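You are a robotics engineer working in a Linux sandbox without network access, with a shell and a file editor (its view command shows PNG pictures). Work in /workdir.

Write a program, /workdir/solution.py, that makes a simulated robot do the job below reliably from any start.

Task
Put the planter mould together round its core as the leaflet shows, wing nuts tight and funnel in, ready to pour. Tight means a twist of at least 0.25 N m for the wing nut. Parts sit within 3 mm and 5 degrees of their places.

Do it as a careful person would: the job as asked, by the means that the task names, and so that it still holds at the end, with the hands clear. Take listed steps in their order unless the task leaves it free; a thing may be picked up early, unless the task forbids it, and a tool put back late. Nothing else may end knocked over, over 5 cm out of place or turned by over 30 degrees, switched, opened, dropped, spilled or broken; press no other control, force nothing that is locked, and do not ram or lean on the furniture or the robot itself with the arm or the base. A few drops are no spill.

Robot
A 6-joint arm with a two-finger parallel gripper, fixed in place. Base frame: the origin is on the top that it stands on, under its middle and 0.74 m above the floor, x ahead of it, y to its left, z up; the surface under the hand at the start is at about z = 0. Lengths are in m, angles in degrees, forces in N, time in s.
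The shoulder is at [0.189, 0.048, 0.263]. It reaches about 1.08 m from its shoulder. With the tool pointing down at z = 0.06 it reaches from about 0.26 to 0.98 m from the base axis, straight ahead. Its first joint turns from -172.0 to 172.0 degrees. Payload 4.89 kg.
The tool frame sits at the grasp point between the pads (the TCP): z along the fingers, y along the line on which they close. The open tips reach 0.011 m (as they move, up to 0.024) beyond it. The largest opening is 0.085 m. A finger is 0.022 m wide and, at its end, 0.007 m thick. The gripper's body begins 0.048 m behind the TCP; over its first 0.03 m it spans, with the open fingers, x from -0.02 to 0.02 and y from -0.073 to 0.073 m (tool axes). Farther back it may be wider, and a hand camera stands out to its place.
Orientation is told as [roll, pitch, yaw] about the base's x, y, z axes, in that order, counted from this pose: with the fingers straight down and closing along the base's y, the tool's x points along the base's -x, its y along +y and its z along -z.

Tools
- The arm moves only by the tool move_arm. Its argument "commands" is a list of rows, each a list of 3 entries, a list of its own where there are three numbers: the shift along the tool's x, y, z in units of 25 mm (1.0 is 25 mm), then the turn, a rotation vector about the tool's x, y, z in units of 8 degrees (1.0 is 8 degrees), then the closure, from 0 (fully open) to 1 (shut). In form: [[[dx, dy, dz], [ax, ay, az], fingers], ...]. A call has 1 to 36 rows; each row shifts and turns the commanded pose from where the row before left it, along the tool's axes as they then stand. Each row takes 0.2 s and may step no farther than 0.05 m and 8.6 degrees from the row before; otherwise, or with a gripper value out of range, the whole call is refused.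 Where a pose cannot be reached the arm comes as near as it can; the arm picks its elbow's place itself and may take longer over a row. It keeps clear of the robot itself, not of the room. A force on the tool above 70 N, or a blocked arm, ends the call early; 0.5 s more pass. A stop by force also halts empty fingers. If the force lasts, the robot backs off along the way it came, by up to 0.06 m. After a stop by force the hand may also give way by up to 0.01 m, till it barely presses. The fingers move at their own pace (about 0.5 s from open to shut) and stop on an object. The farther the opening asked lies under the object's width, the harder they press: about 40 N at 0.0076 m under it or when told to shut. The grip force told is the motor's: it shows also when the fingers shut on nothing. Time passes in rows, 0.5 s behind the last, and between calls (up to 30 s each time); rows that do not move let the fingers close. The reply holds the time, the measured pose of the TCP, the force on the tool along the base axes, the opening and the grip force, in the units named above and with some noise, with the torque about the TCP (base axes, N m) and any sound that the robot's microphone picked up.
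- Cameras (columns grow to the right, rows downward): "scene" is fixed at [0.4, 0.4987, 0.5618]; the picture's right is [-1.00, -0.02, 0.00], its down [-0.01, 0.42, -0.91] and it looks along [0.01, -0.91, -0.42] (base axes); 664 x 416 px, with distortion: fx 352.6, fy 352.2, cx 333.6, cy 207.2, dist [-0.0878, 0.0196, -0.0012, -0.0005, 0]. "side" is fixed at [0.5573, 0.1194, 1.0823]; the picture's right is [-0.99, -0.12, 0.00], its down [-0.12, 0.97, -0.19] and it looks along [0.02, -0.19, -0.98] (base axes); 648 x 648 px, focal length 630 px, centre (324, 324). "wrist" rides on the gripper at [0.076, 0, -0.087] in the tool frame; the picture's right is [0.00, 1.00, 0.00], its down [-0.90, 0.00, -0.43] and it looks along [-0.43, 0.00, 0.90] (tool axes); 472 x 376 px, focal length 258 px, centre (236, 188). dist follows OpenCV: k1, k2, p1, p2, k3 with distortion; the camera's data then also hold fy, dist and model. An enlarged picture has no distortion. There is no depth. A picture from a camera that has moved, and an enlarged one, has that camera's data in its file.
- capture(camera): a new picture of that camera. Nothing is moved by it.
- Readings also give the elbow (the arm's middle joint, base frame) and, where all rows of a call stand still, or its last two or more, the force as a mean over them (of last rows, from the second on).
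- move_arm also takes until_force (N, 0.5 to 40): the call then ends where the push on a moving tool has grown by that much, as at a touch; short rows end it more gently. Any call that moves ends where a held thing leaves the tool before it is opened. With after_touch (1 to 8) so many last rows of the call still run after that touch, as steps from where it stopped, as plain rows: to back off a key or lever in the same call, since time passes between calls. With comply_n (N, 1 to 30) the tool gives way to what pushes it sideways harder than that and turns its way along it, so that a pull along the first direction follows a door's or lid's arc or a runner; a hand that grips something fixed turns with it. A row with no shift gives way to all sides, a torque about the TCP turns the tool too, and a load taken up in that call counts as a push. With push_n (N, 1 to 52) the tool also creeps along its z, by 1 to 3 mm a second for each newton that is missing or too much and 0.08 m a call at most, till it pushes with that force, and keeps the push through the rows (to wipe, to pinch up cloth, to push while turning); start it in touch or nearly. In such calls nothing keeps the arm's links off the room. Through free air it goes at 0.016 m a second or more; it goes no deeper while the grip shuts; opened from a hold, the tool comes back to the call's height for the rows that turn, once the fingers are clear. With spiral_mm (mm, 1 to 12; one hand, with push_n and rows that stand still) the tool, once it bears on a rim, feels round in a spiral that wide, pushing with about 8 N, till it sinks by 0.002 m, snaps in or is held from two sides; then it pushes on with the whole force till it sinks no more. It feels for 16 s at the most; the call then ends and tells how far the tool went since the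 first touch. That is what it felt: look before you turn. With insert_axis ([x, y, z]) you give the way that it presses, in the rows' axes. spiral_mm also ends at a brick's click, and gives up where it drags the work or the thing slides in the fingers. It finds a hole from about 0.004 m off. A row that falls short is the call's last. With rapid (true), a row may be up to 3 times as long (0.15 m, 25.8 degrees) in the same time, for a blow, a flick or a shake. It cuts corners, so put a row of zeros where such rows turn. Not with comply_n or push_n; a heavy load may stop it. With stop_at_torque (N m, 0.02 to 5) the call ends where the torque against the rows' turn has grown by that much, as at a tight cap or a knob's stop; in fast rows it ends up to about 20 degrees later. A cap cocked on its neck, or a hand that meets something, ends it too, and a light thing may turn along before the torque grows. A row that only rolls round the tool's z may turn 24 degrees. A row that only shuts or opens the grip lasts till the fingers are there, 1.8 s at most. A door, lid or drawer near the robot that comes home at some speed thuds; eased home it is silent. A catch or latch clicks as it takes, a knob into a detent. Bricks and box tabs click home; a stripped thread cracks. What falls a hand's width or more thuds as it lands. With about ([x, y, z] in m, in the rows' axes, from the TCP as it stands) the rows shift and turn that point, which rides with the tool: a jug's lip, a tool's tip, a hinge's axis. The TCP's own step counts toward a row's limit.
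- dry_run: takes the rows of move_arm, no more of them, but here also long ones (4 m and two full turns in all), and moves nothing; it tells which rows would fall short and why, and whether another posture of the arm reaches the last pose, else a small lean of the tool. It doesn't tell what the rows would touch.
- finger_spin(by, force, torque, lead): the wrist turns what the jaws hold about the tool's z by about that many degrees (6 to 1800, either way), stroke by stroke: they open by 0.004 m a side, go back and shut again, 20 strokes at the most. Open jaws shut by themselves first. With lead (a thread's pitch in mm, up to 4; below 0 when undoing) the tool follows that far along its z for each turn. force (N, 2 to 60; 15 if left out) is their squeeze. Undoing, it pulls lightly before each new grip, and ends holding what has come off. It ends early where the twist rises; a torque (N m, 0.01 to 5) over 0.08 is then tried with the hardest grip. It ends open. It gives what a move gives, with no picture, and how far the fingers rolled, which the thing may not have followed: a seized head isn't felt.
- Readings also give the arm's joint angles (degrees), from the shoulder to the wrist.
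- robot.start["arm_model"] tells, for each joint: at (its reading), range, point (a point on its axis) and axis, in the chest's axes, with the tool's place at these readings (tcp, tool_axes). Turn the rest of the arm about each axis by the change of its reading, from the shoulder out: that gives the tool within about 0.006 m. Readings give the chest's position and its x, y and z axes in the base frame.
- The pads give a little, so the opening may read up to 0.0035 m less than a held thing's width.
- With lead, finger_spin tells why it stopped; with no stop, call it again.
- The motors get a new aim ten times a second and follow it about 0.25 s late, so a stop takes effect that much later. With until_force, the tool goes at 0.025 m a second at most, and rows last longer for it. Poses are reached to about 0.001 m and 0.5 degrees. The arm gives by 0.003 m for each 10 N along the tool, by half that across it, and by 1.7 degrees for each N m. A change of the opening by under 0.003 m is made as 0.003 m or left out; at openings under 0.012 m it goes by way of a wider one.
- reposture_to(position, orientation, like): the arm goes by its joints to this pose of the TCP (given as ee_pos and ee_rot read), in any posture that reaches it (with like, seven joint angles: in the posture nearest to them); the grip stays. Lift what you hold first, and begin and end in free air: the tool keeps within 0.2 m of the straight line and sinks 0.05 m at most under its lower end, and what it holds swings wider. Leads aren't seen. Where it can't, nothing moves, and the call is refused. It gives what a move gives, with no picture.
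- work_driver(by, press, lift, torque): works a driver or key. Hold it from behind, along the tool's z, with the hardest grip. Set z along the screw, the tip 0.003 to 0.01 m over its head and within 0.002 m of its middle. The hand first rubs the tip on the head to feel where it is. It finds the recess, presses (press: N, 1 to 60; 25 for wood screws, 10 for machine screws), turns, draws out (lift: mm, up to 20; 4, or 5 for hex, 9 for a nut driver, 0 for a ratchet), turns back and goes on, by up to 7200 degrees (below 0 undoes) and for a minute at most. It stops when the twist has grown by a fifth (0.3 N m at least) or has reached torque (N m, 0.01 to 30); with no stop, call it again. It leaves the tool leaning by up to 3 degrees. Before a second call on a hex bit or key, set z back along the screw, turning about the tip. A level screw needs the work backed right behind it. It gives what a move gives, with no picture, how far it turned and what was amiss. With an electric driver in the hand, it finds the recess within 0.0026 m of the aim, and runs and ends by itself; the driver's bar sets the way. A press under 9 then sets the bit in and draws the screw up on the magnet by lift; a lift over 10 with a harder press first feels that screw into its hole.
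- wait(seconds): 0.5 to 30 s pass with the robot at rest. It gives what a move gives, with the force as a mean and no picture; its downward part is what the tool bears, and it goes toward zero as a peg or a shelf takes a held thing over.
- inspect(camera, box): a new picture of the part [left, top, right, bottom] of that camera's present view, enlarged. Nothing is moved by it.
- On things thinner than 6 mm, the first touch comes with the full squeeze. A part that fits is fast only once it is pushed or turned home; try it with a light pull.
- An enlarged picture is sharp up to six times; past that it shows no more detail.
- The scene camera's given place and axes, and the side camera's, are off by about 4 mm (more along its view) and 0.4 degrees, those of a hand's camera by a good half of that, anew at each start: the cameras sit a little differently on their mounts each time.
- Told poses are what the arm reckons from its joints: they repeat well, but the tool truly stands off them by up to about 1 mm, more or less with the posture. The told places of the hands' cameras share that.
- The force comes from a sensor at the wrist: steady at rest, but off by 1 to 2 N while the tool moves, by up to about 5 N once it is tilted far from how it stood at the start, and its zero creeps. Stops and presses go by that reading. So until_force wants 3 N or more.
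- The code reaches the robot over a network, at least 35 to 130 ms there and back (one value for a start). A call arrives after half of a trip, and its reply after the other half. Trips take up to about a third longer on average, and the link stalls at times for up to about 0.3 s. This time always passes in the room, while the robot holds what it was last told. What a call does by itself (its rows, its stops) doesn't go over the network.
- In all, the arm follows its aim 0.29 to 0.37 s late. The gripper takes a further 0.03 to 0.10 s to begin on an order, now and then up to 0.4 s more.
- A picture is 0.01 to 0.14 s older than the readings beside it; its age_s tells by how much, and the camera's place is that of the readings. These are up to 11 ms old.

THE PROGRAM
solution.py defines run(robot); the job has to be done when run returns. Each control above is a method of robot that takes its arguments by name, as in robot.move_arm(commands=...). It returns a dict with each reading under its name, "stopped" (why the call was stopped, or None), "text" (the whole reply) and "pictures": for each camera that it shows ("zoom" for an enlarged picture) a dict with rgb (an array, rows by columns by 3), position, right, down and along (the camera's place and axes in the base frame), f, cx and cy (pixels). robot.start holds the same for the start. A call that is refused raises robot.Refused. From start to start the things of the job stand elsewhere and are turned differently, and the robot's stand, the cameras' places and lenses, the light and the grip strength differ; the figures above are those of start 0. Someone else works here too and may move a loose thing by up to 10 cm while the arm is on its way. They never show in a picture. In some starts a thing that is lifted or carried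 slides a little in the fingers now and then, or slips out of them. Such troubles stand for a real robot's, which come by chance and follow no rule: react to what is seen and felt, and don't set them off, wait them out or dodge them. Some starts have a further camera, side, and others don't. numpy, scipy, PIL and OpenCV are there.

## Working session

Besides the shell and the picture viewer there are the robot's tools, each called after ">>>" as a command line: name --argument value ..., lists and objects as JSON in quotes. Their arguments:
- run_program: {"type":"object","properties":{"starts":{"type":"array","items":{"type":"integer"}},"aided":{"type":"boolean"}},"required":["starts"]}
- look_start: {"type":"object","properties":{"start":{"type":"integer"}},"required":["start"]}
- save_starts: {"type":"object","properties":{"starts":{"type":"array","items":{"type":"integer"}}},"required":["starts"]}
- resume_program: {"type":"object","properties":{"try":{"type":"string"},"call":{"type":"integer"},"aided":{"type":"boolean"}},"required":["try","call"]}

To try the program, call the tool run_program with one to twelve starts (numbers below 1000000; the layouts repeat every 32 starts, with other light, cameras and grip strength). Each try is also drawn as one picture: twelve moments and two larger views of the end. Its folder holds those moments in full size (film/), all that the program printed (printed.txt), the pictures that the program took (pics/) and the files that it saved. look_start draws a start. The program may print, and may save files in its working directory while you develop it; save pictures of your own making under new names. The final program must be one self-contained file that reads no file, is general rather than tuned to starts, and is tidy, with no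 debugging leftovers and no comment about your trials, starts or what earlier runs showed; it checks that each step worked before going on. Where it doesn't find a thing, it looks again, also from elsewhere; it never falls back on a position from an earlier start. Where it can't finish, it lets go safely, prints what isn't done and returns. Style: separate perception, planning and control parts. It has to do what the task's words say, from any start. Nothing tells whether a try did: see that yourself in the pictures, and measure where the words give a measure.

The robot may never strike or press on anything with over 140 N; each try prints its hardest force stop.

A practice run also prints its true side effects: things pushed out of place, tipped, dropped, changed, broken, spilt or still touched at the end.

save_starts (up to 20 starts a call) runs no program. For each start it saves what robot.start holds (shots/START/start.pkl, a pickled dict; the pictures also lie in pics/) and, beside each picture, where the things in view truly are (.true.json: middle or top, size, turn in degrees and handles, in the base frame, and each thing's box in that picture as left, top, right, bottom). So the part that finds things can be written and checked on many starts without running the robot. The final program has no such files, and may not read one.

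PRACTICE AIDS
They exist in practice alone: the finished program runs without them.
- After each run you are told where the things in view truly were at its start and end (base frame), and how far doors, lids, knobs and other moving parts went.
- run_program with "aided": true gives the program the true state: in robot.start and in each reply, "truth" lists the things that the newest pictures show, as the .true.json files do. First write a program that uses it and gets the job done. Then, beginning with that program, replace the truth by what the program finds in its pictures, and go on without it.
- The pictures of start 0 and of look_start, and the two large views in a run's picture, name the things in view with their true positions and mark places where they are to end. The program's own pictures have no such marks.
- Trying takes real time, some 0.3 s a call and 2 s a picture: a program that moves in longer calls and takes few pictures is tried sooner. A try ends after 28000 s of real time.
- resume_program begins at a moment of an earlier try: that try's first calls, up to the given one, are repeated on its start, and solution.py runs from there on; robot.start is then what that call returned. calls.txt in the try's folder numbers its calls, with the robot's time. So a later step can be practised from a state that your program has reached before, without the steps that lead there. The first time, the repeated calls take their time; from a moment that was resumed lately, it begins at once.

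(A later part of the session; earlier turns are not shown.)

```bash
cd /workdir; cat src/g2_hand.py src/h_job.py
```

```text
# ======================================================================================
# Control: taking parts up, setting them down and seating them
# ======================================================================================

class Hand:
    """Moves one part at a time. While it holds one, `hold` is that part's pose in the tool frame."""

    OVER_STUDS = 0.15

    def __init__(self, scout):
        self.scout, self.arm, self.eyes, self.world = scout, scout.arm, scout.eyes, scout.world
        self.holding, self.grasp, self.hold, self.origin = False, None, None, None

    @property
    def part(self):
        return Part(self.grasp.kind, self.arm.pose @ self.hold)

    @property
    def gripping(self):
        return self.holding and self.arm.width > 0.5 * self.grasp.pinch.width

    def pick(self, part, grasp):
        arm, planned = self.arm, part.pose
        arm.opening = grasp.pinch.opening
        self.scout.travel(backed_off(part.pose @ grasp.tool, Planner.APPROACH), arm.opening)
        if not locate([part], self.eyes.close(part.points), on_table(2.5, 3, part), self.world.things(but=part)):
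            raise Mishap(f"the {part.kind.name} is not where it was seen")
        if max(np.divide(gap(planned, part.pose), (0.006, 10))) > 1:
            raise Mishap(f"the {part.kind.name} lies otherwise than planned for")
        tool = part.pose @ grasp.tool
        if arm.go(backed_off(tool, 0.045), backed_off(tool, 0.02), step=0.005, until_force=8) or arm.go(
                arm.steered(tool), step=0.004, until_force=8):
            raise Mishap(f"the hand met something on its way to the {part.kind.name}")
        arm.grip(0)
        if abs(arm.width - grasp.pinch.width) > 4 * MM:
            arm.grip(grasp.pinch.opening)
            raise Mishap(f"the fingers did not close on the {part.kind.name} as planned")
        self.holding, self.grasp, self.hold, self.origin = True, grasp, inverse(arm.pose) @ part.pose, arm.aim
        self.world.loose.remove(part)
        self._move(shift(z=0.025) @ arm.aim, step=0.008)

    def set_down(self, goal):
        """Sets the held part on the table, the same way up as in the goal as far as there is room for that."""
        self._carry(shift(z=0.03) @ goal)
        self._look_at_held()
        part, space = self.part, self.scout.space()
        levelled = swung(part.pose, part.pose[:3, :3] @ goal[2, :3], UP)
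        for pose in straight(part.pose, levelled, degrees=3)[::-1] + [part.pose]:
            pose = shift(z=-apply(pose, part.kind.points)[:, 2].min()) @ pose
            if space.admits(shift(z=2.5 * MM) @ pose @ inverse(self.hold), self.grasp.pinch.opening, 2 * MM):
                break
        self._steer(shift(z=0.01) @ pose)
        self._move(self._aim_for(shift(z=-3 * MM) @ pose), step=0.002, until_force=5)
        if self.part.points[:, 2].min() > 5 * MM:
            raise Mishap(f"the {part.kind.name} met something above the table")
        self.world.loose.append(self.part)
        self.let_go()

    def insert(self, seat, place):
        """Lowers the held part into its seat, at a place in the plate's frame, till it rests; keeps hold of it."""
        low = seat.entry + Planner.HOVER
        if self.OVER_STUDS - place[2, 3] > low + 0.025:
            self._carry(shift(z=self.OVER_STUDS - place[2, 3]) @ self.world.plate.pose @ place)
            self._look_at_both()
        for force in (8, 15, 25):
            self._carry(shift(z=low) @ self.world.plate.pose @ place)
            self._look_at_both()
            goal = self.world.plate.pose @ place
            if not self.scout.space().admits(goal @ inverse(self.hold), self.grasp.pinch.width + 0.008, 0.5 * MM):
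                raise Mishap(f"the {seat.kind.name} has slid too far in the fingers")
            self._lower(seat, goal, low, min(force, 8) if seat.kind is NUT else force)
            if self.part.pose[2, 3] - goal[2, 3] < (2.5 if seat.kind is NUT else 1.5) * MM:
                return
            self._move(self._aim_for(shift(z=low) @ goal), step=0.008)
        raise Mishap(f"the {seat.kind.name} does not go into its place")

    def _lower(self, seat, goal, height, force):
        """A side piece comes down a little outside its place, clear of its neighbours, and is then drawn in."""
        outward = shift(*goal[:3, 0] * 3 * MM) if seat.kind is SIDE else np.eye(4)
        self._steer(shift(z=height) @ outward @ goal)
        way = [shift(z=7 * MM) @ outward @ goal, shift(z=6 * MM) @ goal] if seat.kind is SIDE else []
        if not way or not self._move(*map(self._aim_for, way), step=0.005, until_force=force):
            self._move(self._aim_for(shift(z=-2.5 * MM) @ goal), step=0.002, until_force=force)

    def let_go(self):
        self.arm.grip(self.grasp.pinch.opening)
        self.holding = False
        self.back_off()

    def back_off(self):
        self.arm.go(backed_off(self.arm.aim, Planner.APPROACH), step=0.012)

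    def put_back(self):
        """Lowers the held part where it came from, or else where the hand is, till it touches, and lets it go."""
        arm = self.arm
        try:
            self._move(shift(z=max(0.01, self.OVER_STUDS - self.part.points[:, 2].min())) @ arm.aim)
            self._carry(shift(z=0.04) @ self.origin @ self.hold)
        except Mishap as mishap:
            print(mishap)
        if self.gripping:
            arm.go(shift(z=self.origin[2, 3] - arm.aim[2, 3] - 2 * MM) @ arm.aim, step=0.004, until_force=5)
            self.world.loose.append(self.part)
            self.let_go()

    def _aim_for(self, pose):
        return self.arm.steered(pose @ inverse(self.hold))

    def _move(self, *poses, **options):
        stopped = self.arm.go(*poses, **options)
        if not self.gripping:
            raise Mishap(f"the {self.grasp.kind.name} slipped out of the fingers")
        if stopped and "until_force" not in options:
            raise Mishap(f"stopped with the {self.grasp.kind.name}: {stopped}")
        return stopped

    def _carry(self, pose):
        self.scout.travel(pose @ inverse(self.hold), self.grasp.pinch.width, apply(self.hold, self.grasp.kind.points[::3]))

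    def _steer(self, pose):
        for _ in range(3):
            if max(np.divide(gap(self.part.pose, pose), (0.5 * MM, 0.5))) > 1:
                self._move(self._aim_for(pose), step=0.01)

    def _look_at_held(self):
        """Finds how the part sits in the fingers; whether it shows there."""
        picture = self.eyes.close(self.part.points)
        part = self.part
        pads = self.arm.pose @ shift(z=finger_reach(self.arm.width) - 0.006)
        spun = part.kind.period or self.grasp.slant > 3 or part.kind is COLLAR
        shows = locate([part], picture, leeway(2, 0.7, 2, 1.5, 4, 2 if spun else 0), self.world.things(), about=pads)
        self.hold = inverse(picture.tool) @ part.pose
        return shows

    def _look_at_both(self):
        if not self._look_at_held():
            raise Mishap(f"the {self.grasp.kind.name} does not show between the fingers")
        if not self.world.locate_mould(self.eyes.wide(), self.part):
            raise Mishap("the mould is not where it was seen")


# ======================================================================================
# Control: screwing a wing nut down
# ======================================================================================

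class NutDriver:
    """Takes a nut that sits on its stud by the hub, and runs it down in half turns."""

    THREAD, PRESS, HOVER, WIDE = 7.2 * MM, 1.5 * MM, 0.04, 0.054
    LAST_ROLL, TIGHT = 90.0, 0.5

    def __init__(self, scout):
        self.scout, self.arm, self.eyes, self.world = scout, scout.arm, scout.eyes, scout.world

    def screw_down(self, seat):
        """Returns the place of the tight nut."""
        wings = heading((self.world.plate.pose @ self._look(seat))[:3, 0])
        self._tighten(seat, wings)
        place = self._look(seat)
        if seat.pose[2, 3] - place[2, 3] < self.THREAD - 3 * MM:
            raise Mishap("the wing nut is stiff before it is down")
        return seat.pose @ shift(z=-self.THREAD) @ turn("z", heading(place[:3, 0]))

    def _tool(self, seat, wings):
        """The pose in which the pads take the hub, with their tips just above the clamp bar."""
        place = (self.world.plate.pose @ seat.pose)[:3, 3] + (4.5 * MM + finger_reach(0.017) - self.THREAD) * UP
        return shift(*place) @ turn("z", wings) @ TOOL_DOWN

    def _look(self, seat):
        """The nut's place on its stud, as it shows from above."""
        world = self.world
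        self.arm.opening = self.WIDE
        for roll in (0, 70, -70):
            outward = heading(self._tool(seat, 0)[:3, 3] - self.scout.kinematics.base)
            self.scout.travel(shift(z=self.HOVER) @ self._tool(seat, outward + roll), self.WIDE)
            if not world.locate_mould(self.eyes.wide(), world.newest):
                raise Mishap("the mould is not where it was seen")
            middle = world.plate.pose @ seat.pose @ shift(z=-self.THREAD / 2)
            nuts = [Part(NUT, middle @ turn("z", yaw)) for yaw in range(0, 180, 30)]
            picture = self.eyes.close(np.vstack([nut.points for nut in nuts]))
            fit = max((Fit([nut], [picture], leeway(0.6, 0.6, 3, 2, 2, 10), world.things()) for nut in nuts),
                      key=lambda fit: fit.score)
            if fit.score > 0.5:
                world.on_trial = (NUT, inverse(world.plate.pose) @ fit.poses[0])
                return world.on_trial[1]
        world.on_trial = None
        raise Mishap("the wing nut is not on its stud")

    def _tighten(self, seat, wings):
        """Turns the nut, whose wings have the given heading, till it is tight."""
        arm = self.arm
        tool = self._tool(seat, heading(arm.pose[:3, 1]) - 90)
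        arm.go(arm.steered(shift(z=self.HOVER) @ tool))
        if arm.go(arm.steered(tool), step=0.005, until_force=8):
            raise Mishap("the hand met something on its way to the wing nut")
        axis = arm.steered(tool)[:3, 3]
        for _ in range(30):
            arm.go(frame(arm.aim[:3, :3], axis), step=0.004)
            self._roll(wrap(arm.joints[5] + heading(arm.pose[:3, 0]) - wings + 75, 180) - 75 - arm.joints[5], 22.5)
            idle_force, idle_torque = arm.force, arm.torque[2]
            arm.grip(0)
            if not 0.013 < arm.width < 0.023:
                arm.grip(self.WIDE)
                raise Mishap("the fingers did not close on the wing nut's hub")
            arm.go(shift(z=-self.PRESS) @ arm.aim)
            stopped = self._roll(self.LAST_ROLL - arm.joints[5], 12, stop_at_torque=0.15)
            axis[:2] += np.clip(0.1 * (arm.force - idle_force)[:2], -1, 1) * MM
            tight = stopped and self._pull_tight(idle_torque)
            wings = heading(arm.pose[:3, 0])
            arm.grip(self.WIDE)
            if tight:
                return
        raise Mishap("the wing nut does not come tight")

    def _pull_tight(self, idle_torque):
        """Turns on in small steps while the nut resists; whether its twist came to what is wanted."""
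        arm, high = self.arm, 0
        for step in range(20):
            arm.follow([arm.aim @ turn("z", 3.5)] * 3)
            twist_now = arm.torque[2] - idle_torque
            high = high + 1 if twist_now > self.TIGHT - 0.05 else 0
            if high == 2 or twist_now > self.TIGHT + 0.15:
                return True
            if arm.joints[5] > 165 or (step > 2 and twist_now < 0.1):
                break
        return False

    def _roll(self, degrees, step, **options):
        angles = np.linspace(0, degrees, int(abs(degrees) / step) + 2)[1:]
        return self.arm.follow([self.arm.aim @ turn("z", angle) for angle in angles], **options)


# ======================================================================================
# The job
# ======================================================================================

class Job:
    """Works through the leaflet's steps; after a mishap it frees the hand, looks again and tries anew."""

    ATTEMPTS = 14

    def __init__(self, robot):
        self.scout = Scout(robot)
        self.arm, self.world, self.hand = self.scout.arm, self.scout.world, Hand(self.scout)
        self.driver, self.shunned, self.awkward = NutDriver(self.scout), [], []

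    def run(self):
        steps = leaflet_steps()
        try:
            self.persist(self.prepare, 3)
            while steps:
                self.shunned, self.awkward, self.scout.used_views = [], [], []
                self.persist(lambda: self.advance(steps[0]), self.ATTEMPTS)
                steps.pop(0)
        except Missing as reason:
            print(f"Stopped: {reason}. Not in place: {', '.join(seat.kind.name for seat in steps)}.")
        else:
            print("The mould is assembled, the wing nuts are tight and the funnel is in.")
        self.stand_clear()

    def persist(self, action, attempts):
        for _ in range(attempts):
            try:
                if action():
                    return
            except Mishap as mishap:
                print(f"Trying again: {mishap}.")
                self.recover()
        raise Missing("too many attempts failed")

    def prepare(self):
        self.scout.survey()
        return True

    def advance(self, seat):
        """Brings a part a step nearer to the seat; whether the seat is filled."""
        world = self.world
        if not world.on_trial:
            self.fetch(seat)
        if not world.on_trial:
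            return False
        self.scout.search(lambda: not world.plate_lost, "the plate")
        world.seated.append((seat.kind, self.driver.screw_down(seat) if seat.kind is NUT else self.confirm()))
        world.on_trial = None
        return True

    def fetch(self, seat):
        """Puts a part into the seat, or down where it can be taken better."""
        world, hand = self.world, self.hand
        part = self.scout.find(seat.kind, self.rank)
        space = self.scout.space(but=part)
        plan = Planner(space, part, seat.goals(world.plate), free_spots(world.floor, space, part), self.shunned).first_transfer()
        if plan is None:
            self.awkward.append(part.centre)
            raise Mishap(f"there is no way to take the {seat.kind.name}")
        grasp, stop = plan
        self.shunned.append(part.pose @ grasp.tool)
        hand.pick(part, grasp)
        if stop.grasps is not None:
            hand.set_down(stop.pose)
            self.shunned = []
            return
        place = inverse(world.plate.pose) @ stop.pose
        try:
            hand.insert(seat, place)
        except Mishap:
            if not hand.gripping and np.linalg.norm((hand.part.pose - stop.pose)[:2, 3]) < 0.03:
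                world.on_trial = (seat.kind, place)
            raise
        hand.let_go()
        world.on_trial = (seat.kind, place)

    def rank(self, part):
        troubles = sum(np.linalg.norm(part.centre - place) < 0.03 for place in self.awkward)
        return troubles + np.linalg.norm(part.centre - self.arm.pose[:3, 3])

    def confirm(self):
        """Returns the place of the part on trial if it sits there; one that sits askew counts as loose again."""
        world, scout = self.world, self.scout
        for view in range(3):
            if view:
                scout.go_to_see(world.newest.centre, 0.2, used=scout.used_views)
                if not world.locate_mould(scout.eyes.wide(), world.newest):
                    raise Mishap("the mould is not where it was seen")
            scout.used_views.append(apply(self.arm.pose, scout.eyes.mount[:3, 3]))
            part, goal = world.newest, world.newest
            spread = leeway(1.5, 1.5, 1.5, 1.5, 1.5, 2 if part.kind.period else 0)
            shows = locate([part], scout.eyes.close(part.points), spread, world.things())
            if shows and np.linalg.norm(part.centre - goal.centre) < 2.5 * MM and gap(part.pose, goal.pose)[1] < 4:
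                return world.on_trial[1]
        world.on_trial = None
        world.loose.append(part)
        raise Mishap(f"the {part.kind.name} does not sit in its place")

    def recover(self):
        hand = self.hand
        if hand.gripping:
            hand.put_back()
        if hand.holding and not self.world.on_trial:
            self.world.loose.append(Part(hand.part.kind, hand.part.kind.lying(0, *hand.part.centre[:2], 0)))
        hand.holding = False
        if self.arm.pose[2, 3] < 0.2:
            hand.back_off()

    def stand_clear(self):
        try:
            if self.world.plate:
                self.scout.go_to_see(self.world.plate.centre, 0.45)
        except Mishap as mishap:
            print(mishap)


def run(robot):
    Job(robot).run()
```

```bash
cd /workdir; cat src/c3_world.py src/f_arm.py src/g1_scout.py
```

```text
# ======================================================================================
# Perception: the map of the table and what is known to be on it
# ======================================================================================

class Floor:
    """A grid over the table top that tells what has been in view, what is bare and where something unknown stands."""

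    CELL, HALF, CLUTTER_HEIGHT = 0.005, 1.3, 0.06

    def __init__(self):
        steps = np.arange(-self.HALF, self.HALF, self.CELL)
        self.cells = np.stack(np.meshgrid(steps, steps, 0.0), axis=-1)[:, :, 0]
        self.seen, self.bare, self.foreign = np.zeros((3, len(steps), len(steps)), bool)
        self.outline = np.zeros((0, 2))

    def cells_of(self, picture, mask):
        pixels = picture.pixels(self.cells).astype(np.float32)
        return cv2.remap(mask.astype(np.uint8), pixels, None, cv2.INTER_NEAREST) > 0

    def at(self, mask, points):
        column, row = np.clip(np.rint((points[:, :2] + self.HALF) / self.CELL), 0, len(mask) - 1).astype(int).T
        return mask[row, column]

    def near(self, point, radius):
        return np.linalg.norm(self.cells[..., :2] - point[:2], axis=2) < radius

    def add_bare(self, picture):
        self.seen |= self.cells_of(picture, ~picture.hand_mask)
        self.bare |= self.cells_of(picture, ~widened(~picture.bare | picture.hand_mask, 1))
        self.foreign &= ~self.bare
        solid = cv2.morphologyEx(self.bare.astype(np.uint8), cv2.MORPH_OPEN, np.ones((9, 9))) > 0
        if solid.any():
            self.outline = cv2.convexHull(self.cells[solid, :2].astype(np.float32))[:, 0]

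    def add_foreign(self, picture, known):
        """Marks what a picture shows besides the known things; a lone patch on ground once bare is a newcomer."""
        self.foreign &= ~self.cells_of(picture, known & ~picture.hand_mask)
        region = self.region(picture) & ~known
        for blob in blobs_of(picture, region):
            cells = self.cells_of(picture, blob)
            if region[widened(blob, 2)].all() and np.sum(cells & ~self.bare) < 0.2 * cells.sum():
                self.bare &= ~cells
            self.foreign |= cells & ~self.bare

    def inside(self, margin):
        """The cells that lie some way inside the table's outline."""
        mask = np.zeros(self.bare.shape, np.uint8)
        if len(self.outline):
            cv2.fillConvexPoly(mask, np.rint((self.outline + self.HALF) / self.CELL).astype(np.int32), 1)
        return ~widened(mask == 0, margin / self.CELL)

    def region(self, picture):
        """The pixels in which something on the table may show."""
        cells = self.cells[self.inside(0.012) & self.cells_of(picture, np.ones_like(picture.bare))]
        if len(cells) < 3:
            return np.zeros_like(picture.bare)
        corners = cv2.convexHull(cells[:, :2].astype(np.float32))[:, 0]
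        return picture.mask_of(np.c_[corners, np.zeros(len(corners))][None])

    @property
    def occupied(self):
        return cv2.morphologyEx(self.foreign.astype(np.uint8), cv2.MORPH_OPEN, np.ones((3, 3))) > 0

    @property
    def frontier(self):
        """Where the table may go on, though no picture has shown it."""
        return widened(self.inside(0.03), 0.1 / self.CELL) & ~widened(self.seen, 2)

    def densest(self, mask, radius, near):
        """The middle of the largest group of a mask's cells, the nearer the better; None if the mask is all but empty."""
        mask = cv2.morphologyEx(mask.astype(np.uint8), cv2.MORPH_OPEN, np.ones((3, 3))) > 0
        if not mask.any():
            return None
        amount = cv2.blur(mask.astype(np.float32), (int(2 * radius / self.CELL),) * 2)[mask]
        best = self.cells[mask][np.argmax(np.sqrt(amount) / (0.3 + np.linalg.norm(self.cells[mask] - near, axis=1)))]
        group = self.cells[mask & self.near(best, radius)]
        middle = group.mean(axis=0)
        closest = group[np.argmin(np.linalg.norm(group - middle, axis=1))]
        return middle if np.linalg.norm(closest - middle) < 0.3 * radius else closest

    def clutter(self):
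        """Points that fill the room above whatever is unknown."""
        occupied = self.occupied
        top, sides = self.cells[::2, ::2][occupied[::2, ::2]], self.cells[occupied & widened(~occupied, 1)]
        return np.vstack([top + self.CLUTTER_HEIGHT * UP] + [sides + z * UP for z in np.linspace(0.01, self.CLUTTER_HEIGHT, 6)])

    def leaflet(self):
        """The leaflet stands where a straight edge of its width parts bare table from hidden table; None if nowhere."""
        left, top, width, height = cv2.boundingRect(self.bare.astype(np.uint8))
        window = np.s_[top:top + height, left:left + width]
        bare, hidden = (mask[window].astype(np.float32) for mask in (self.bare, self.inside(0.01) & ~self.bare))
        half, best = LEAFLET.mesh.vertices[:, 0].max(), (0.7, None)
        steps = np.arange(-50, 51) * self.CELL
        for yaw in range(0, 360, 3):
            x, y, _ = apply(turn("z", -yaw), np.stack(np.meshgrid(steps, steps, 0.0), axis=-1)[:, :, 0]).transpose(2, 0, 1)
            along, beside = np.abs(x) < half, np.abs(np.abs(x) - half - 0.012) < 0.012
            front, flanks, edge, back = (mask / mask.sum() for mask in (
                along & (np.abs(y + 0.01) < 0.01), beside & (np.abs(y - 0.012) < 0.012),
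                along & (np.abs(y - 0.01) < 0.01), along & (np.abs(y - 0.07) < 0.05)))
            match = cv2.filter2D(bare, -1, 0.35 * front + 0.2 * flanks) + cv2.filter2D(hidden, -1, 0.2 * edge + 0.25 * back)
            _, peak, _, (column, row) = cv2.minMaxLoc(match)
            if peak > best[0]:
                best = (peak, Part(LEAFLET, shift(*self.cells[window][row, column]) @ turn("z", yaw)))
        return best[1]

    def wall(self, leaflet):
        """The table's edge behind the leaflet, as (normal, offset); it runs square to the longest true edge seen."""
        corners, beyond = cv2.approxPolyDP(self.outline, 0.008, True)[:, 0], ~widened(~self.seen, 4)
        edges = sorted(zip(corners, np.roll(corners, 1, axis=0)),
                       key=lambda edge: -np.linalg.norm(edge[1] - edge[0]) * self.at(beyond, np.linspace(*edge)).mean())
        skews = [wrap(heading(b - a) - heading(leaflet.pose[:3, 1]), 90) for a, b in edges[:3]]
        normal = (turn("z", next((skew for skew in skews if abs(skew) < 10), 0)) @ leaflet.pose)[:3, 1]
        return normal, np.max(leaflet.points @ normal)


class World:
    """What is known to stand on the table: the leaflet, the plate with what is seated on it, and the loose parts.

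    A part that has been put into the mould is on trial till it has been seen to sit right; both are (kind, place).
    """

    def __init__(self):
        self.floor, self.wall = Floor(), (np.array([1.0, 0.0, 0.0]), 9.0)
        self.leaflet, self.plate, self.plate_lost = None, None, True
        self.seated, self.loose, self.on_trial = [], [], None

    @property
    def mould(self):
        if self.plate is None:
            return []
        return [self.plate] + [Part(kind, self.plate.pose @ pose) for kind, pose in self.seated]

    @property
    def newest(self):
        return self.on_trial and Part(self.on_trial[0], self.plate.pose @ self.on_trial[1])

    @property
    def scattered(self):
        return [part for part in (self.leaflet, *self.loose) if part is not None]

    def things(self, but=None):
        return [part for part in self.scattered + self.mould if part is not but]

    def loose_of(self, kind):
        return [part for part in self.loose if part.kind is kind]

    def forget_loose(self):
        for part in self.loose:
            self.floor.foreign |= self.floor.near(part.centre, 0.02)
        self.loose = []

    def clouds(self, but=None):
        return [self.floor.clutter()] + [part.points for part in (*self.things(but), self.newest) if part]

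    def locate_mould(self, picture, in_front):
        spread = leeway(1.5, 1.5, 0.5, 0, 0, 0.5)
        self.plate_lost = not locate(self.mould, picture, spread, self.scattered + [in_front], about=self.plate.pose)
        return not self.plate_lost

    def place_leaflet(self, pictures):
        self.leaflet = self.leaflet or self.floor.leaflet()
        if self.leaflet:
            self.leaflet.pose = Fit([self.leaflet], pictures, leeway(8, 6, 0, 0, 0, 1.5), self.loose).poses[0]
            self.wall = self.floor.wall(self.leaflet)

    def observe(self, eyes, refit=()):
        """Takes a picture: forgets the parts that are gone from their places, and names what is not yet explained."""
        picture = eyes.wide()
        for part in refit:
            locate([part], picture, on_table(2, 2, part), self.things(but=part))
        self.floor.add_bare(picture)
        self.loose = [part for part in self.loose if not self._gone(picture, part)]
        self.plate_lost = self.plate_lost or self._gone(picture, self.plate)
        for blob in blobs_of(picture, self.floor.region(picture) & ~hidden_by(picture, self._sure())):
            if np.sum(blob & ~hidden_by(picture, self._sure())) > 0.3 * blob.sum():
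                self._identify(eyes, picture, blob)
        self.floor.add_foreign(picture, hidden_by(picture, self._sure()))
        return picture

    def examine(self, eyes, part):
        """Takes a close look at a part and its neighbours; returns the part as it shows now, or None."""
        if part.points[:, 2].min() > 0.01 and locate([part], eyes.close(part.points), leeway(*[2] * 6), self.things(but=part)):
            return part
        self.loose.remove(part)
        self.observe(eyes, [other for other in self.loose if np.linalg.norm(other.centre - part.centre) < 0.12 + other.kind.radius])
        return next((other for other in self.loose_of(part.kind) if np.linalg.norm(other.centre - part.centre) < 0.03), None)

    def _sure(self):
        return self.scattered if self.plate_lost else self.things()

    def _gone(self, picture, part):
        match = likeness(picture, part, hidden_by(picture, self.things(but=part)))
        return match is not None and match < 0.5

    def _identify(self, eyes, wide, blob):
        pixels = np.argwhere(blob)[:, ::-1]
        picture = eyes.enlarged(pixels, 6 + 0.1 * np.ptp(pixels, axis=0).max())
        ratio = picture.f / wide.f
        placing = np.c_[ratio * np.eye(2), picture.centre - ratio * wide.centre]
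        blob = cv2.warpAffine(widened(blob, 2).astype(np.uint8), placing, tuple(picture.size.tolist())) > 0
        for _ in range(4):
            hidden = hidden_by(picture, self._sure())
            rest = sum(blobs_of(picture, blob & ~hidden), np.zeros_like(blob))
            if not rest.any():
                return
            grade, part = recognise(picture, rest, hidden, self._sure(), KINDS[not self.plate_lost:])
            if part is None or grade < (0.3 if part.kind is NUT else 0.45):
                return
            if part.kind is not PLATE:
                self.loose.append(part)
                continue
            if self.plate and gap(self.plate.pose, part.pose)[1] > 90:
                part.pose = part.pose @ turn("z", 180)
            self.plate, self.plate_lost = part, False


# ======================================================================================
# Control: the arm and its camera
# ======================================================================================

class Mishap(Exception):
    """A step went wrong in a way that looking again and another attempt may put right."""


class Missing(Exception):
    """The job cannot go on."""


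class Arm:
    """Turns tool poses into rows, and keeps the latest readings. Its aim is the pose last commanded."""

    def __init__(self, robot):
        self.robot, self.offset = robot, np.zeros(3)
        self.read(robot.start)
        self.aim, self.opening = self.pose, FULL_OPENING

    def read(self, reply):
        turned = Rotation.from_euler("xyz", reply["ee_rot"], degrees=True).as_matrix()
        self.pose = frame(turned, self.offset + reply["ee_pos"]) @ TOOL_DOWN
        self.force, self.torque = np.array(reply["ft_force"]), np.array(reply["torque"])
        self.width, self.joints = reply["width"], np.delete(reply["joint angles"], 2)
        return reply["stopped"]

    def follow(self, poses, **options):
        """Goes through the poses, one a row; returns why the arm stopped early, or None."""
        for first in range(0, len(poses), 36):
            way = [self.aim] + poses[first:first + 36]
            closure = float(np.clip(1 - self.opening / FULL_OPENING, 0, 1))
            steps = [inverse(a) @ b for a, b in zip(way, way[1:])]
            rows = [[(s[:3, 3] / 0.025).tolist(), (np.degrees(rotation_vector(s)) / 8).tolist(), closure] for s in steps]
            try:
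                reply = self.robot.move_arm(commands=rows, **options)
            except self.robot.Refused as refusal:
                raise Mishap(f"a move was refused: {refusal}")
            stopped = self.read(reply)
            if not stopped and ("out of reach" in reply["text"] or self._miss(way[-1]) > 8):
                stopped = "the arm fell short"
            if stopped:
                nearest = min((p for a, b in zip(way, way[1:]) for p in straight(a, b, 0.5 * MM, 0.5)), key=self._miss)
                self.aim = nearest if self._miss(nearest) < 1 else self.pose
                return stopped
            self.aim = way[-1]
        return None

    def _miss(self, pose):
        return np.linalg.norm(np.divide(gap(self.pose, pose), (2.5 * MM, 2.0)))

    def go(self, *poses, step=0.02, **options):
        """Goes straight from pose to pose."""
        return self.follow([p for a, b in zip([self.aim, *poses], poses) for p in straight(a, b, step)], **options)

    def travel(self, legs):
        for leg in legs:
            self._take_stock()
            stopped = self.follow(straight(self.aim, leg[0], 0.049, 8.5) + leg[1:])
            if stopped:
                raise Mishap(f"stopped on the way: {stopped}")
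        self._take_stock()

    def _take_stock(self):
        """Rows add up on the commanded pose, so a free arm that stands well off its aim has had another aim."""
        if max(np.divide(gap(self.pose, self.aim), (1.6 * MM, 0.75))) > 1:
            self.aim = self.pose

    def grip(self, opening):
        self.opening = opening
        return self.follow([self.aim])

    def steered(self, pose):
        """The pose to aim at so that the tool, which stands a little off its aim, arrives at the given one."""
        return frame((pose @ inverse(self.pose) @ self.aim)[:3, :3], pose[:3, 3] + self.aim[:3, 3] - self.pose[:3, 3])


class Eyes:
    """Takes pictures with the hand's camera."""

    def __init__(self, robot, arm):
        self.robot, self.arm, self.lens = robot, arm, np.zeros(7)
        self.sample = robot.capture(camera="wrist")["pictures"]["wrist"]
        self.mount = inverse(arm.pose) @ Picture(self.sample, self.lens, np.eye(4), arm.width).told

    def align(self, tools, pictures):
        """Finds the camera's mount, and the offset between the arm's readings and the pictures' told places."""
        terms = np.vstack([np.c_[np.eye(3, 2), tool[:3, :3]] for tool in tools] + [0.1 * np.eye(2, 5)])
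        places = np.concatenate([picture.told[:3, 3] - tool[:3, 3] for tool, picture in zip(tools, pictures)] + [[0, 0]])
        x = np.linalg.lstsq(terms, places, rcond=None)[0]
        turns = Rotation.from_matrix([(inverse(tool) @ picture.told)[:3, :3] for tool, picture in zip(tools, pictures)])
        self.mount = frame(turns.mean().as_matrix(), x[2:])
        self.arm.offset[:2] += x[:2]
        self.arm.aim = shift(*x[:2]) @ self.arm.aim

    def wide(self):
        return self._picture(self.robot.capture(camera="wrist")["pictures"]["wrist"])

    def close(self, points, margin=0.012):
        """A picture enlarged on some points and their surroundings."""
        view = Picture(self.sample, self.lens, self.mount, self.arm.width)
        view.told = self.arm.pose @ self.mount
        return self.enlarged(np.clip(view.pixels(points), 0, view.size), margin * view.pixels_per_metre(points.mean(axis=0)))

    def enlarged(self, pixels, margin):
        whole = np.array(self.sample["rgb"].shape[1::-1])
        share = np.max((np.ptp(pixels, axis=0) + 2 * margin) / whole)
        if share > 0.85:
            return self.wide()
        size = np.rint(whole * max(share, 0.2))
        corner = np.clip(np.rint((pixels.min(axis=0) + pixels.max(axis=0) - size) / 2), 0, whole - size)
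        reply = self.robot.inspect(camera="wrist", box=[int(v) for v in (*corner, *(corner + size))])
        return self._picture(reply["pictures"]["zoom"])

    def _picture(self, data):
        picture = Picture(data, self.lens, self.mount, self.arm.width)
        self.arm.pose = picture.tool
        return picture


# ======================================================================================
# Control: looking for things
# ======================================================================================

class Scout:
    """Carries the camera about to keep the world up to date."""

    def __init__(self, robot):
        self.arm, self.kinematics, self.world = Arm(robot), Kinematics(robot.start), World()
        self.eyes = Eyes(robot, self.arm)
        self.used_views = []

    def space(self, but=None):
        return Space(self.kinematics, self.world.clouds(but), self.world.wall)

    def travel(self, pose, opening, load=None):
        legs = Router(self.space(), opening, load).route(self.arm.aim, pose)
        if legs is None:
            raise Mishap("no free way")
        self.arm.travel(legs)

    def go_to_see(self, target, distance, **wishes):
        """Brings a target into view; whether there is a way."""
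        space = self.space()
        for pose in itertools.islice(viewpoints(space, self.eyes.mount, target, distance, self.arm.joints, **wishes), 3):
            legs = Router(space, self.arm.opening).route(self.arm.aim, pose)
            if legs:
                try:
                    self.arm.travel(legs)
                    return True
                except Mishap as mishap:
                    print(f"Looking from elsewhere: {mishap}.")
        return False

    def survey(self):
        """Maps the table from high above, finds the leaflet, the plate and the parts, and calibrates the camera."""
        floor, base, space = self.world.floor, self.kinematics.base, self.space()
        azimuth, pictures = heading(self.arm.pose[:3, 3] - base), []
        waiting = [a for a in wrap(azimuth + 30.0 * np.arange(-5, 6)) if space.admits(outlook(base, a), FULL_OPENING, 0.01)]
        over_table = waiting
        while over_table:
            azimuth = min(over_table, key=lambda a: abs(a - azimuth))
            waiting.remove(azimuth)
            self.travel(outlook(base, azimuth), self.arm.opening)
            pictures.append(self.eyes.wide())
            floor.add_bare(pictures[-1])
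            ahead = np.array([base + 0.5 * turn("z", a)[:3, 0] for a in waiting]).reshape(-1, 3)
            over_table = list(itertools.compress(waiting, floor.at(floor.inside(0), ahead)))
        self.world.place_leaflet(pictures)
        floor.foreign = floor.inside(0.015) & ~floor.bare
        for picture in pictures:
            floor.foreign &= ~floor.cells_of(picture, hidden_by(picture, self.world.things()) & ~picture.hand_mask)
        self.sweep(0.45, lambda: False)
        self.search(lambda: not self.world.plate_lost, "the plate")
        self.calibrate()
        self.world.place_leaflet(pictures)

    def calibrate(self):
        """Corrects the camera's told place by looking at the plate from several sides."""
        plate, tools, pictures = self.world.plate, [], []
        first = np.copysign(120, -self.arm.joints[5])
        for roll, distance in ((first / 2, 0.5), (first, 0.22), (0, 0.22), (-first, 0.22)):
            if self.go_to_see(plate.pose[:3, 3] + 0.04 * UP, distance, rolls=roll + np.array([-20, 0, 20])):
                tools.append(self.arm.pose)
                pictures.append(self.eyes.close(plate.points))
        plate.pose[2, 3] = 0.0
        fit = Fit([plate], pictures, leeway(4, 4, 1, 0, 0, 2), self.world.scattered,
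                  lens_spread=np.r_[leeway(2.5, 2.5, 3, 0.3, 0.3, 0.3), 0.003])
        if len(pictures) < 2 or fit.score < 0.6:
            self.world.plate_lost = True
            raise Mishap("the plate is not where it was seen")
        self.eyes.align(tools, pictures)
        self.eyes.lens += fit.lens_change
        plate.pose = fit.poses[0]

    def sweep(self, distance, done, everywhere=False):
        """Looks at whatever is unknown on the table, or at all of it, till done() holds."""
        floor, (normal, offset) = self.world.floor, self.world.wall
        x, y, _ = floor.cells.transpose(2, 0, 1)
        waiting = floor.near(self.kinematics.base, 1.12) & (floor.cells @ normal < offset)
        waiting &= (x > PLINTH.vertices[:, 0].max()) | (np.abs(y - PLINTH.vertices[:, 1].mean()) > 0.2)
        while not done():
            wanted = waiting & ((floor.inside(0.02) if everywhere else floor.occupied) | floor.frontier)
            target = floor.densest(wanted, 0.4 * distance, self.arm.pose[:3, 3])
            if target is None:
                return
            waiting &= ~floor.near(target, 0.2 * distance)
            if self.go_to_see(target, distance, used=self.used_views):
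                picture = self.world.observe(self.eyes)
                sharp = ~widened(np.pad(picture.hand_mask[1:-1, 1:-1], 1, constant_values=True), 25)
                waiting &= ~(floor.cells_of(picture, sharp) & floor.near(target, 0.8 * distance))

    def search(self, done, name):
        """Looks ever closer and more widely till done() holds."""
        for distance, everywhere in ((0.3, False), (0.42, True), (0.3, True)):
            self.sweep(distance, done, everywhere)
        if not done():
            self.world.forget_loose()
            self.sweep(0.3, done)
        if not done():
            raise Missing(f"{name} was not found")

    def find(self, kind, rank):
        """The best ranked loose part of a kind, as it shows from near by."""
        world = self.world
        for _ in range(8):
            self.search(lambda: world.loose_of(kind) and not world.plate_lost, "a " + kind.name)
            part = min(world.loose_of(kind), key=rank)
            if not self.go_to_see(part.centre, 0.28, used=self.used_views):
                raise Mishap(f"the {kind.name} is out of sight")
            self.used_views.append(apply(self.arm.pose, self.eyes.mount[:3, 3]))
            part = world.examine(self.eyes, part)
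            if part and not world.plate_lost:
                return part
        raise Mishap(f"the {kind.name} does not show clearly")
```

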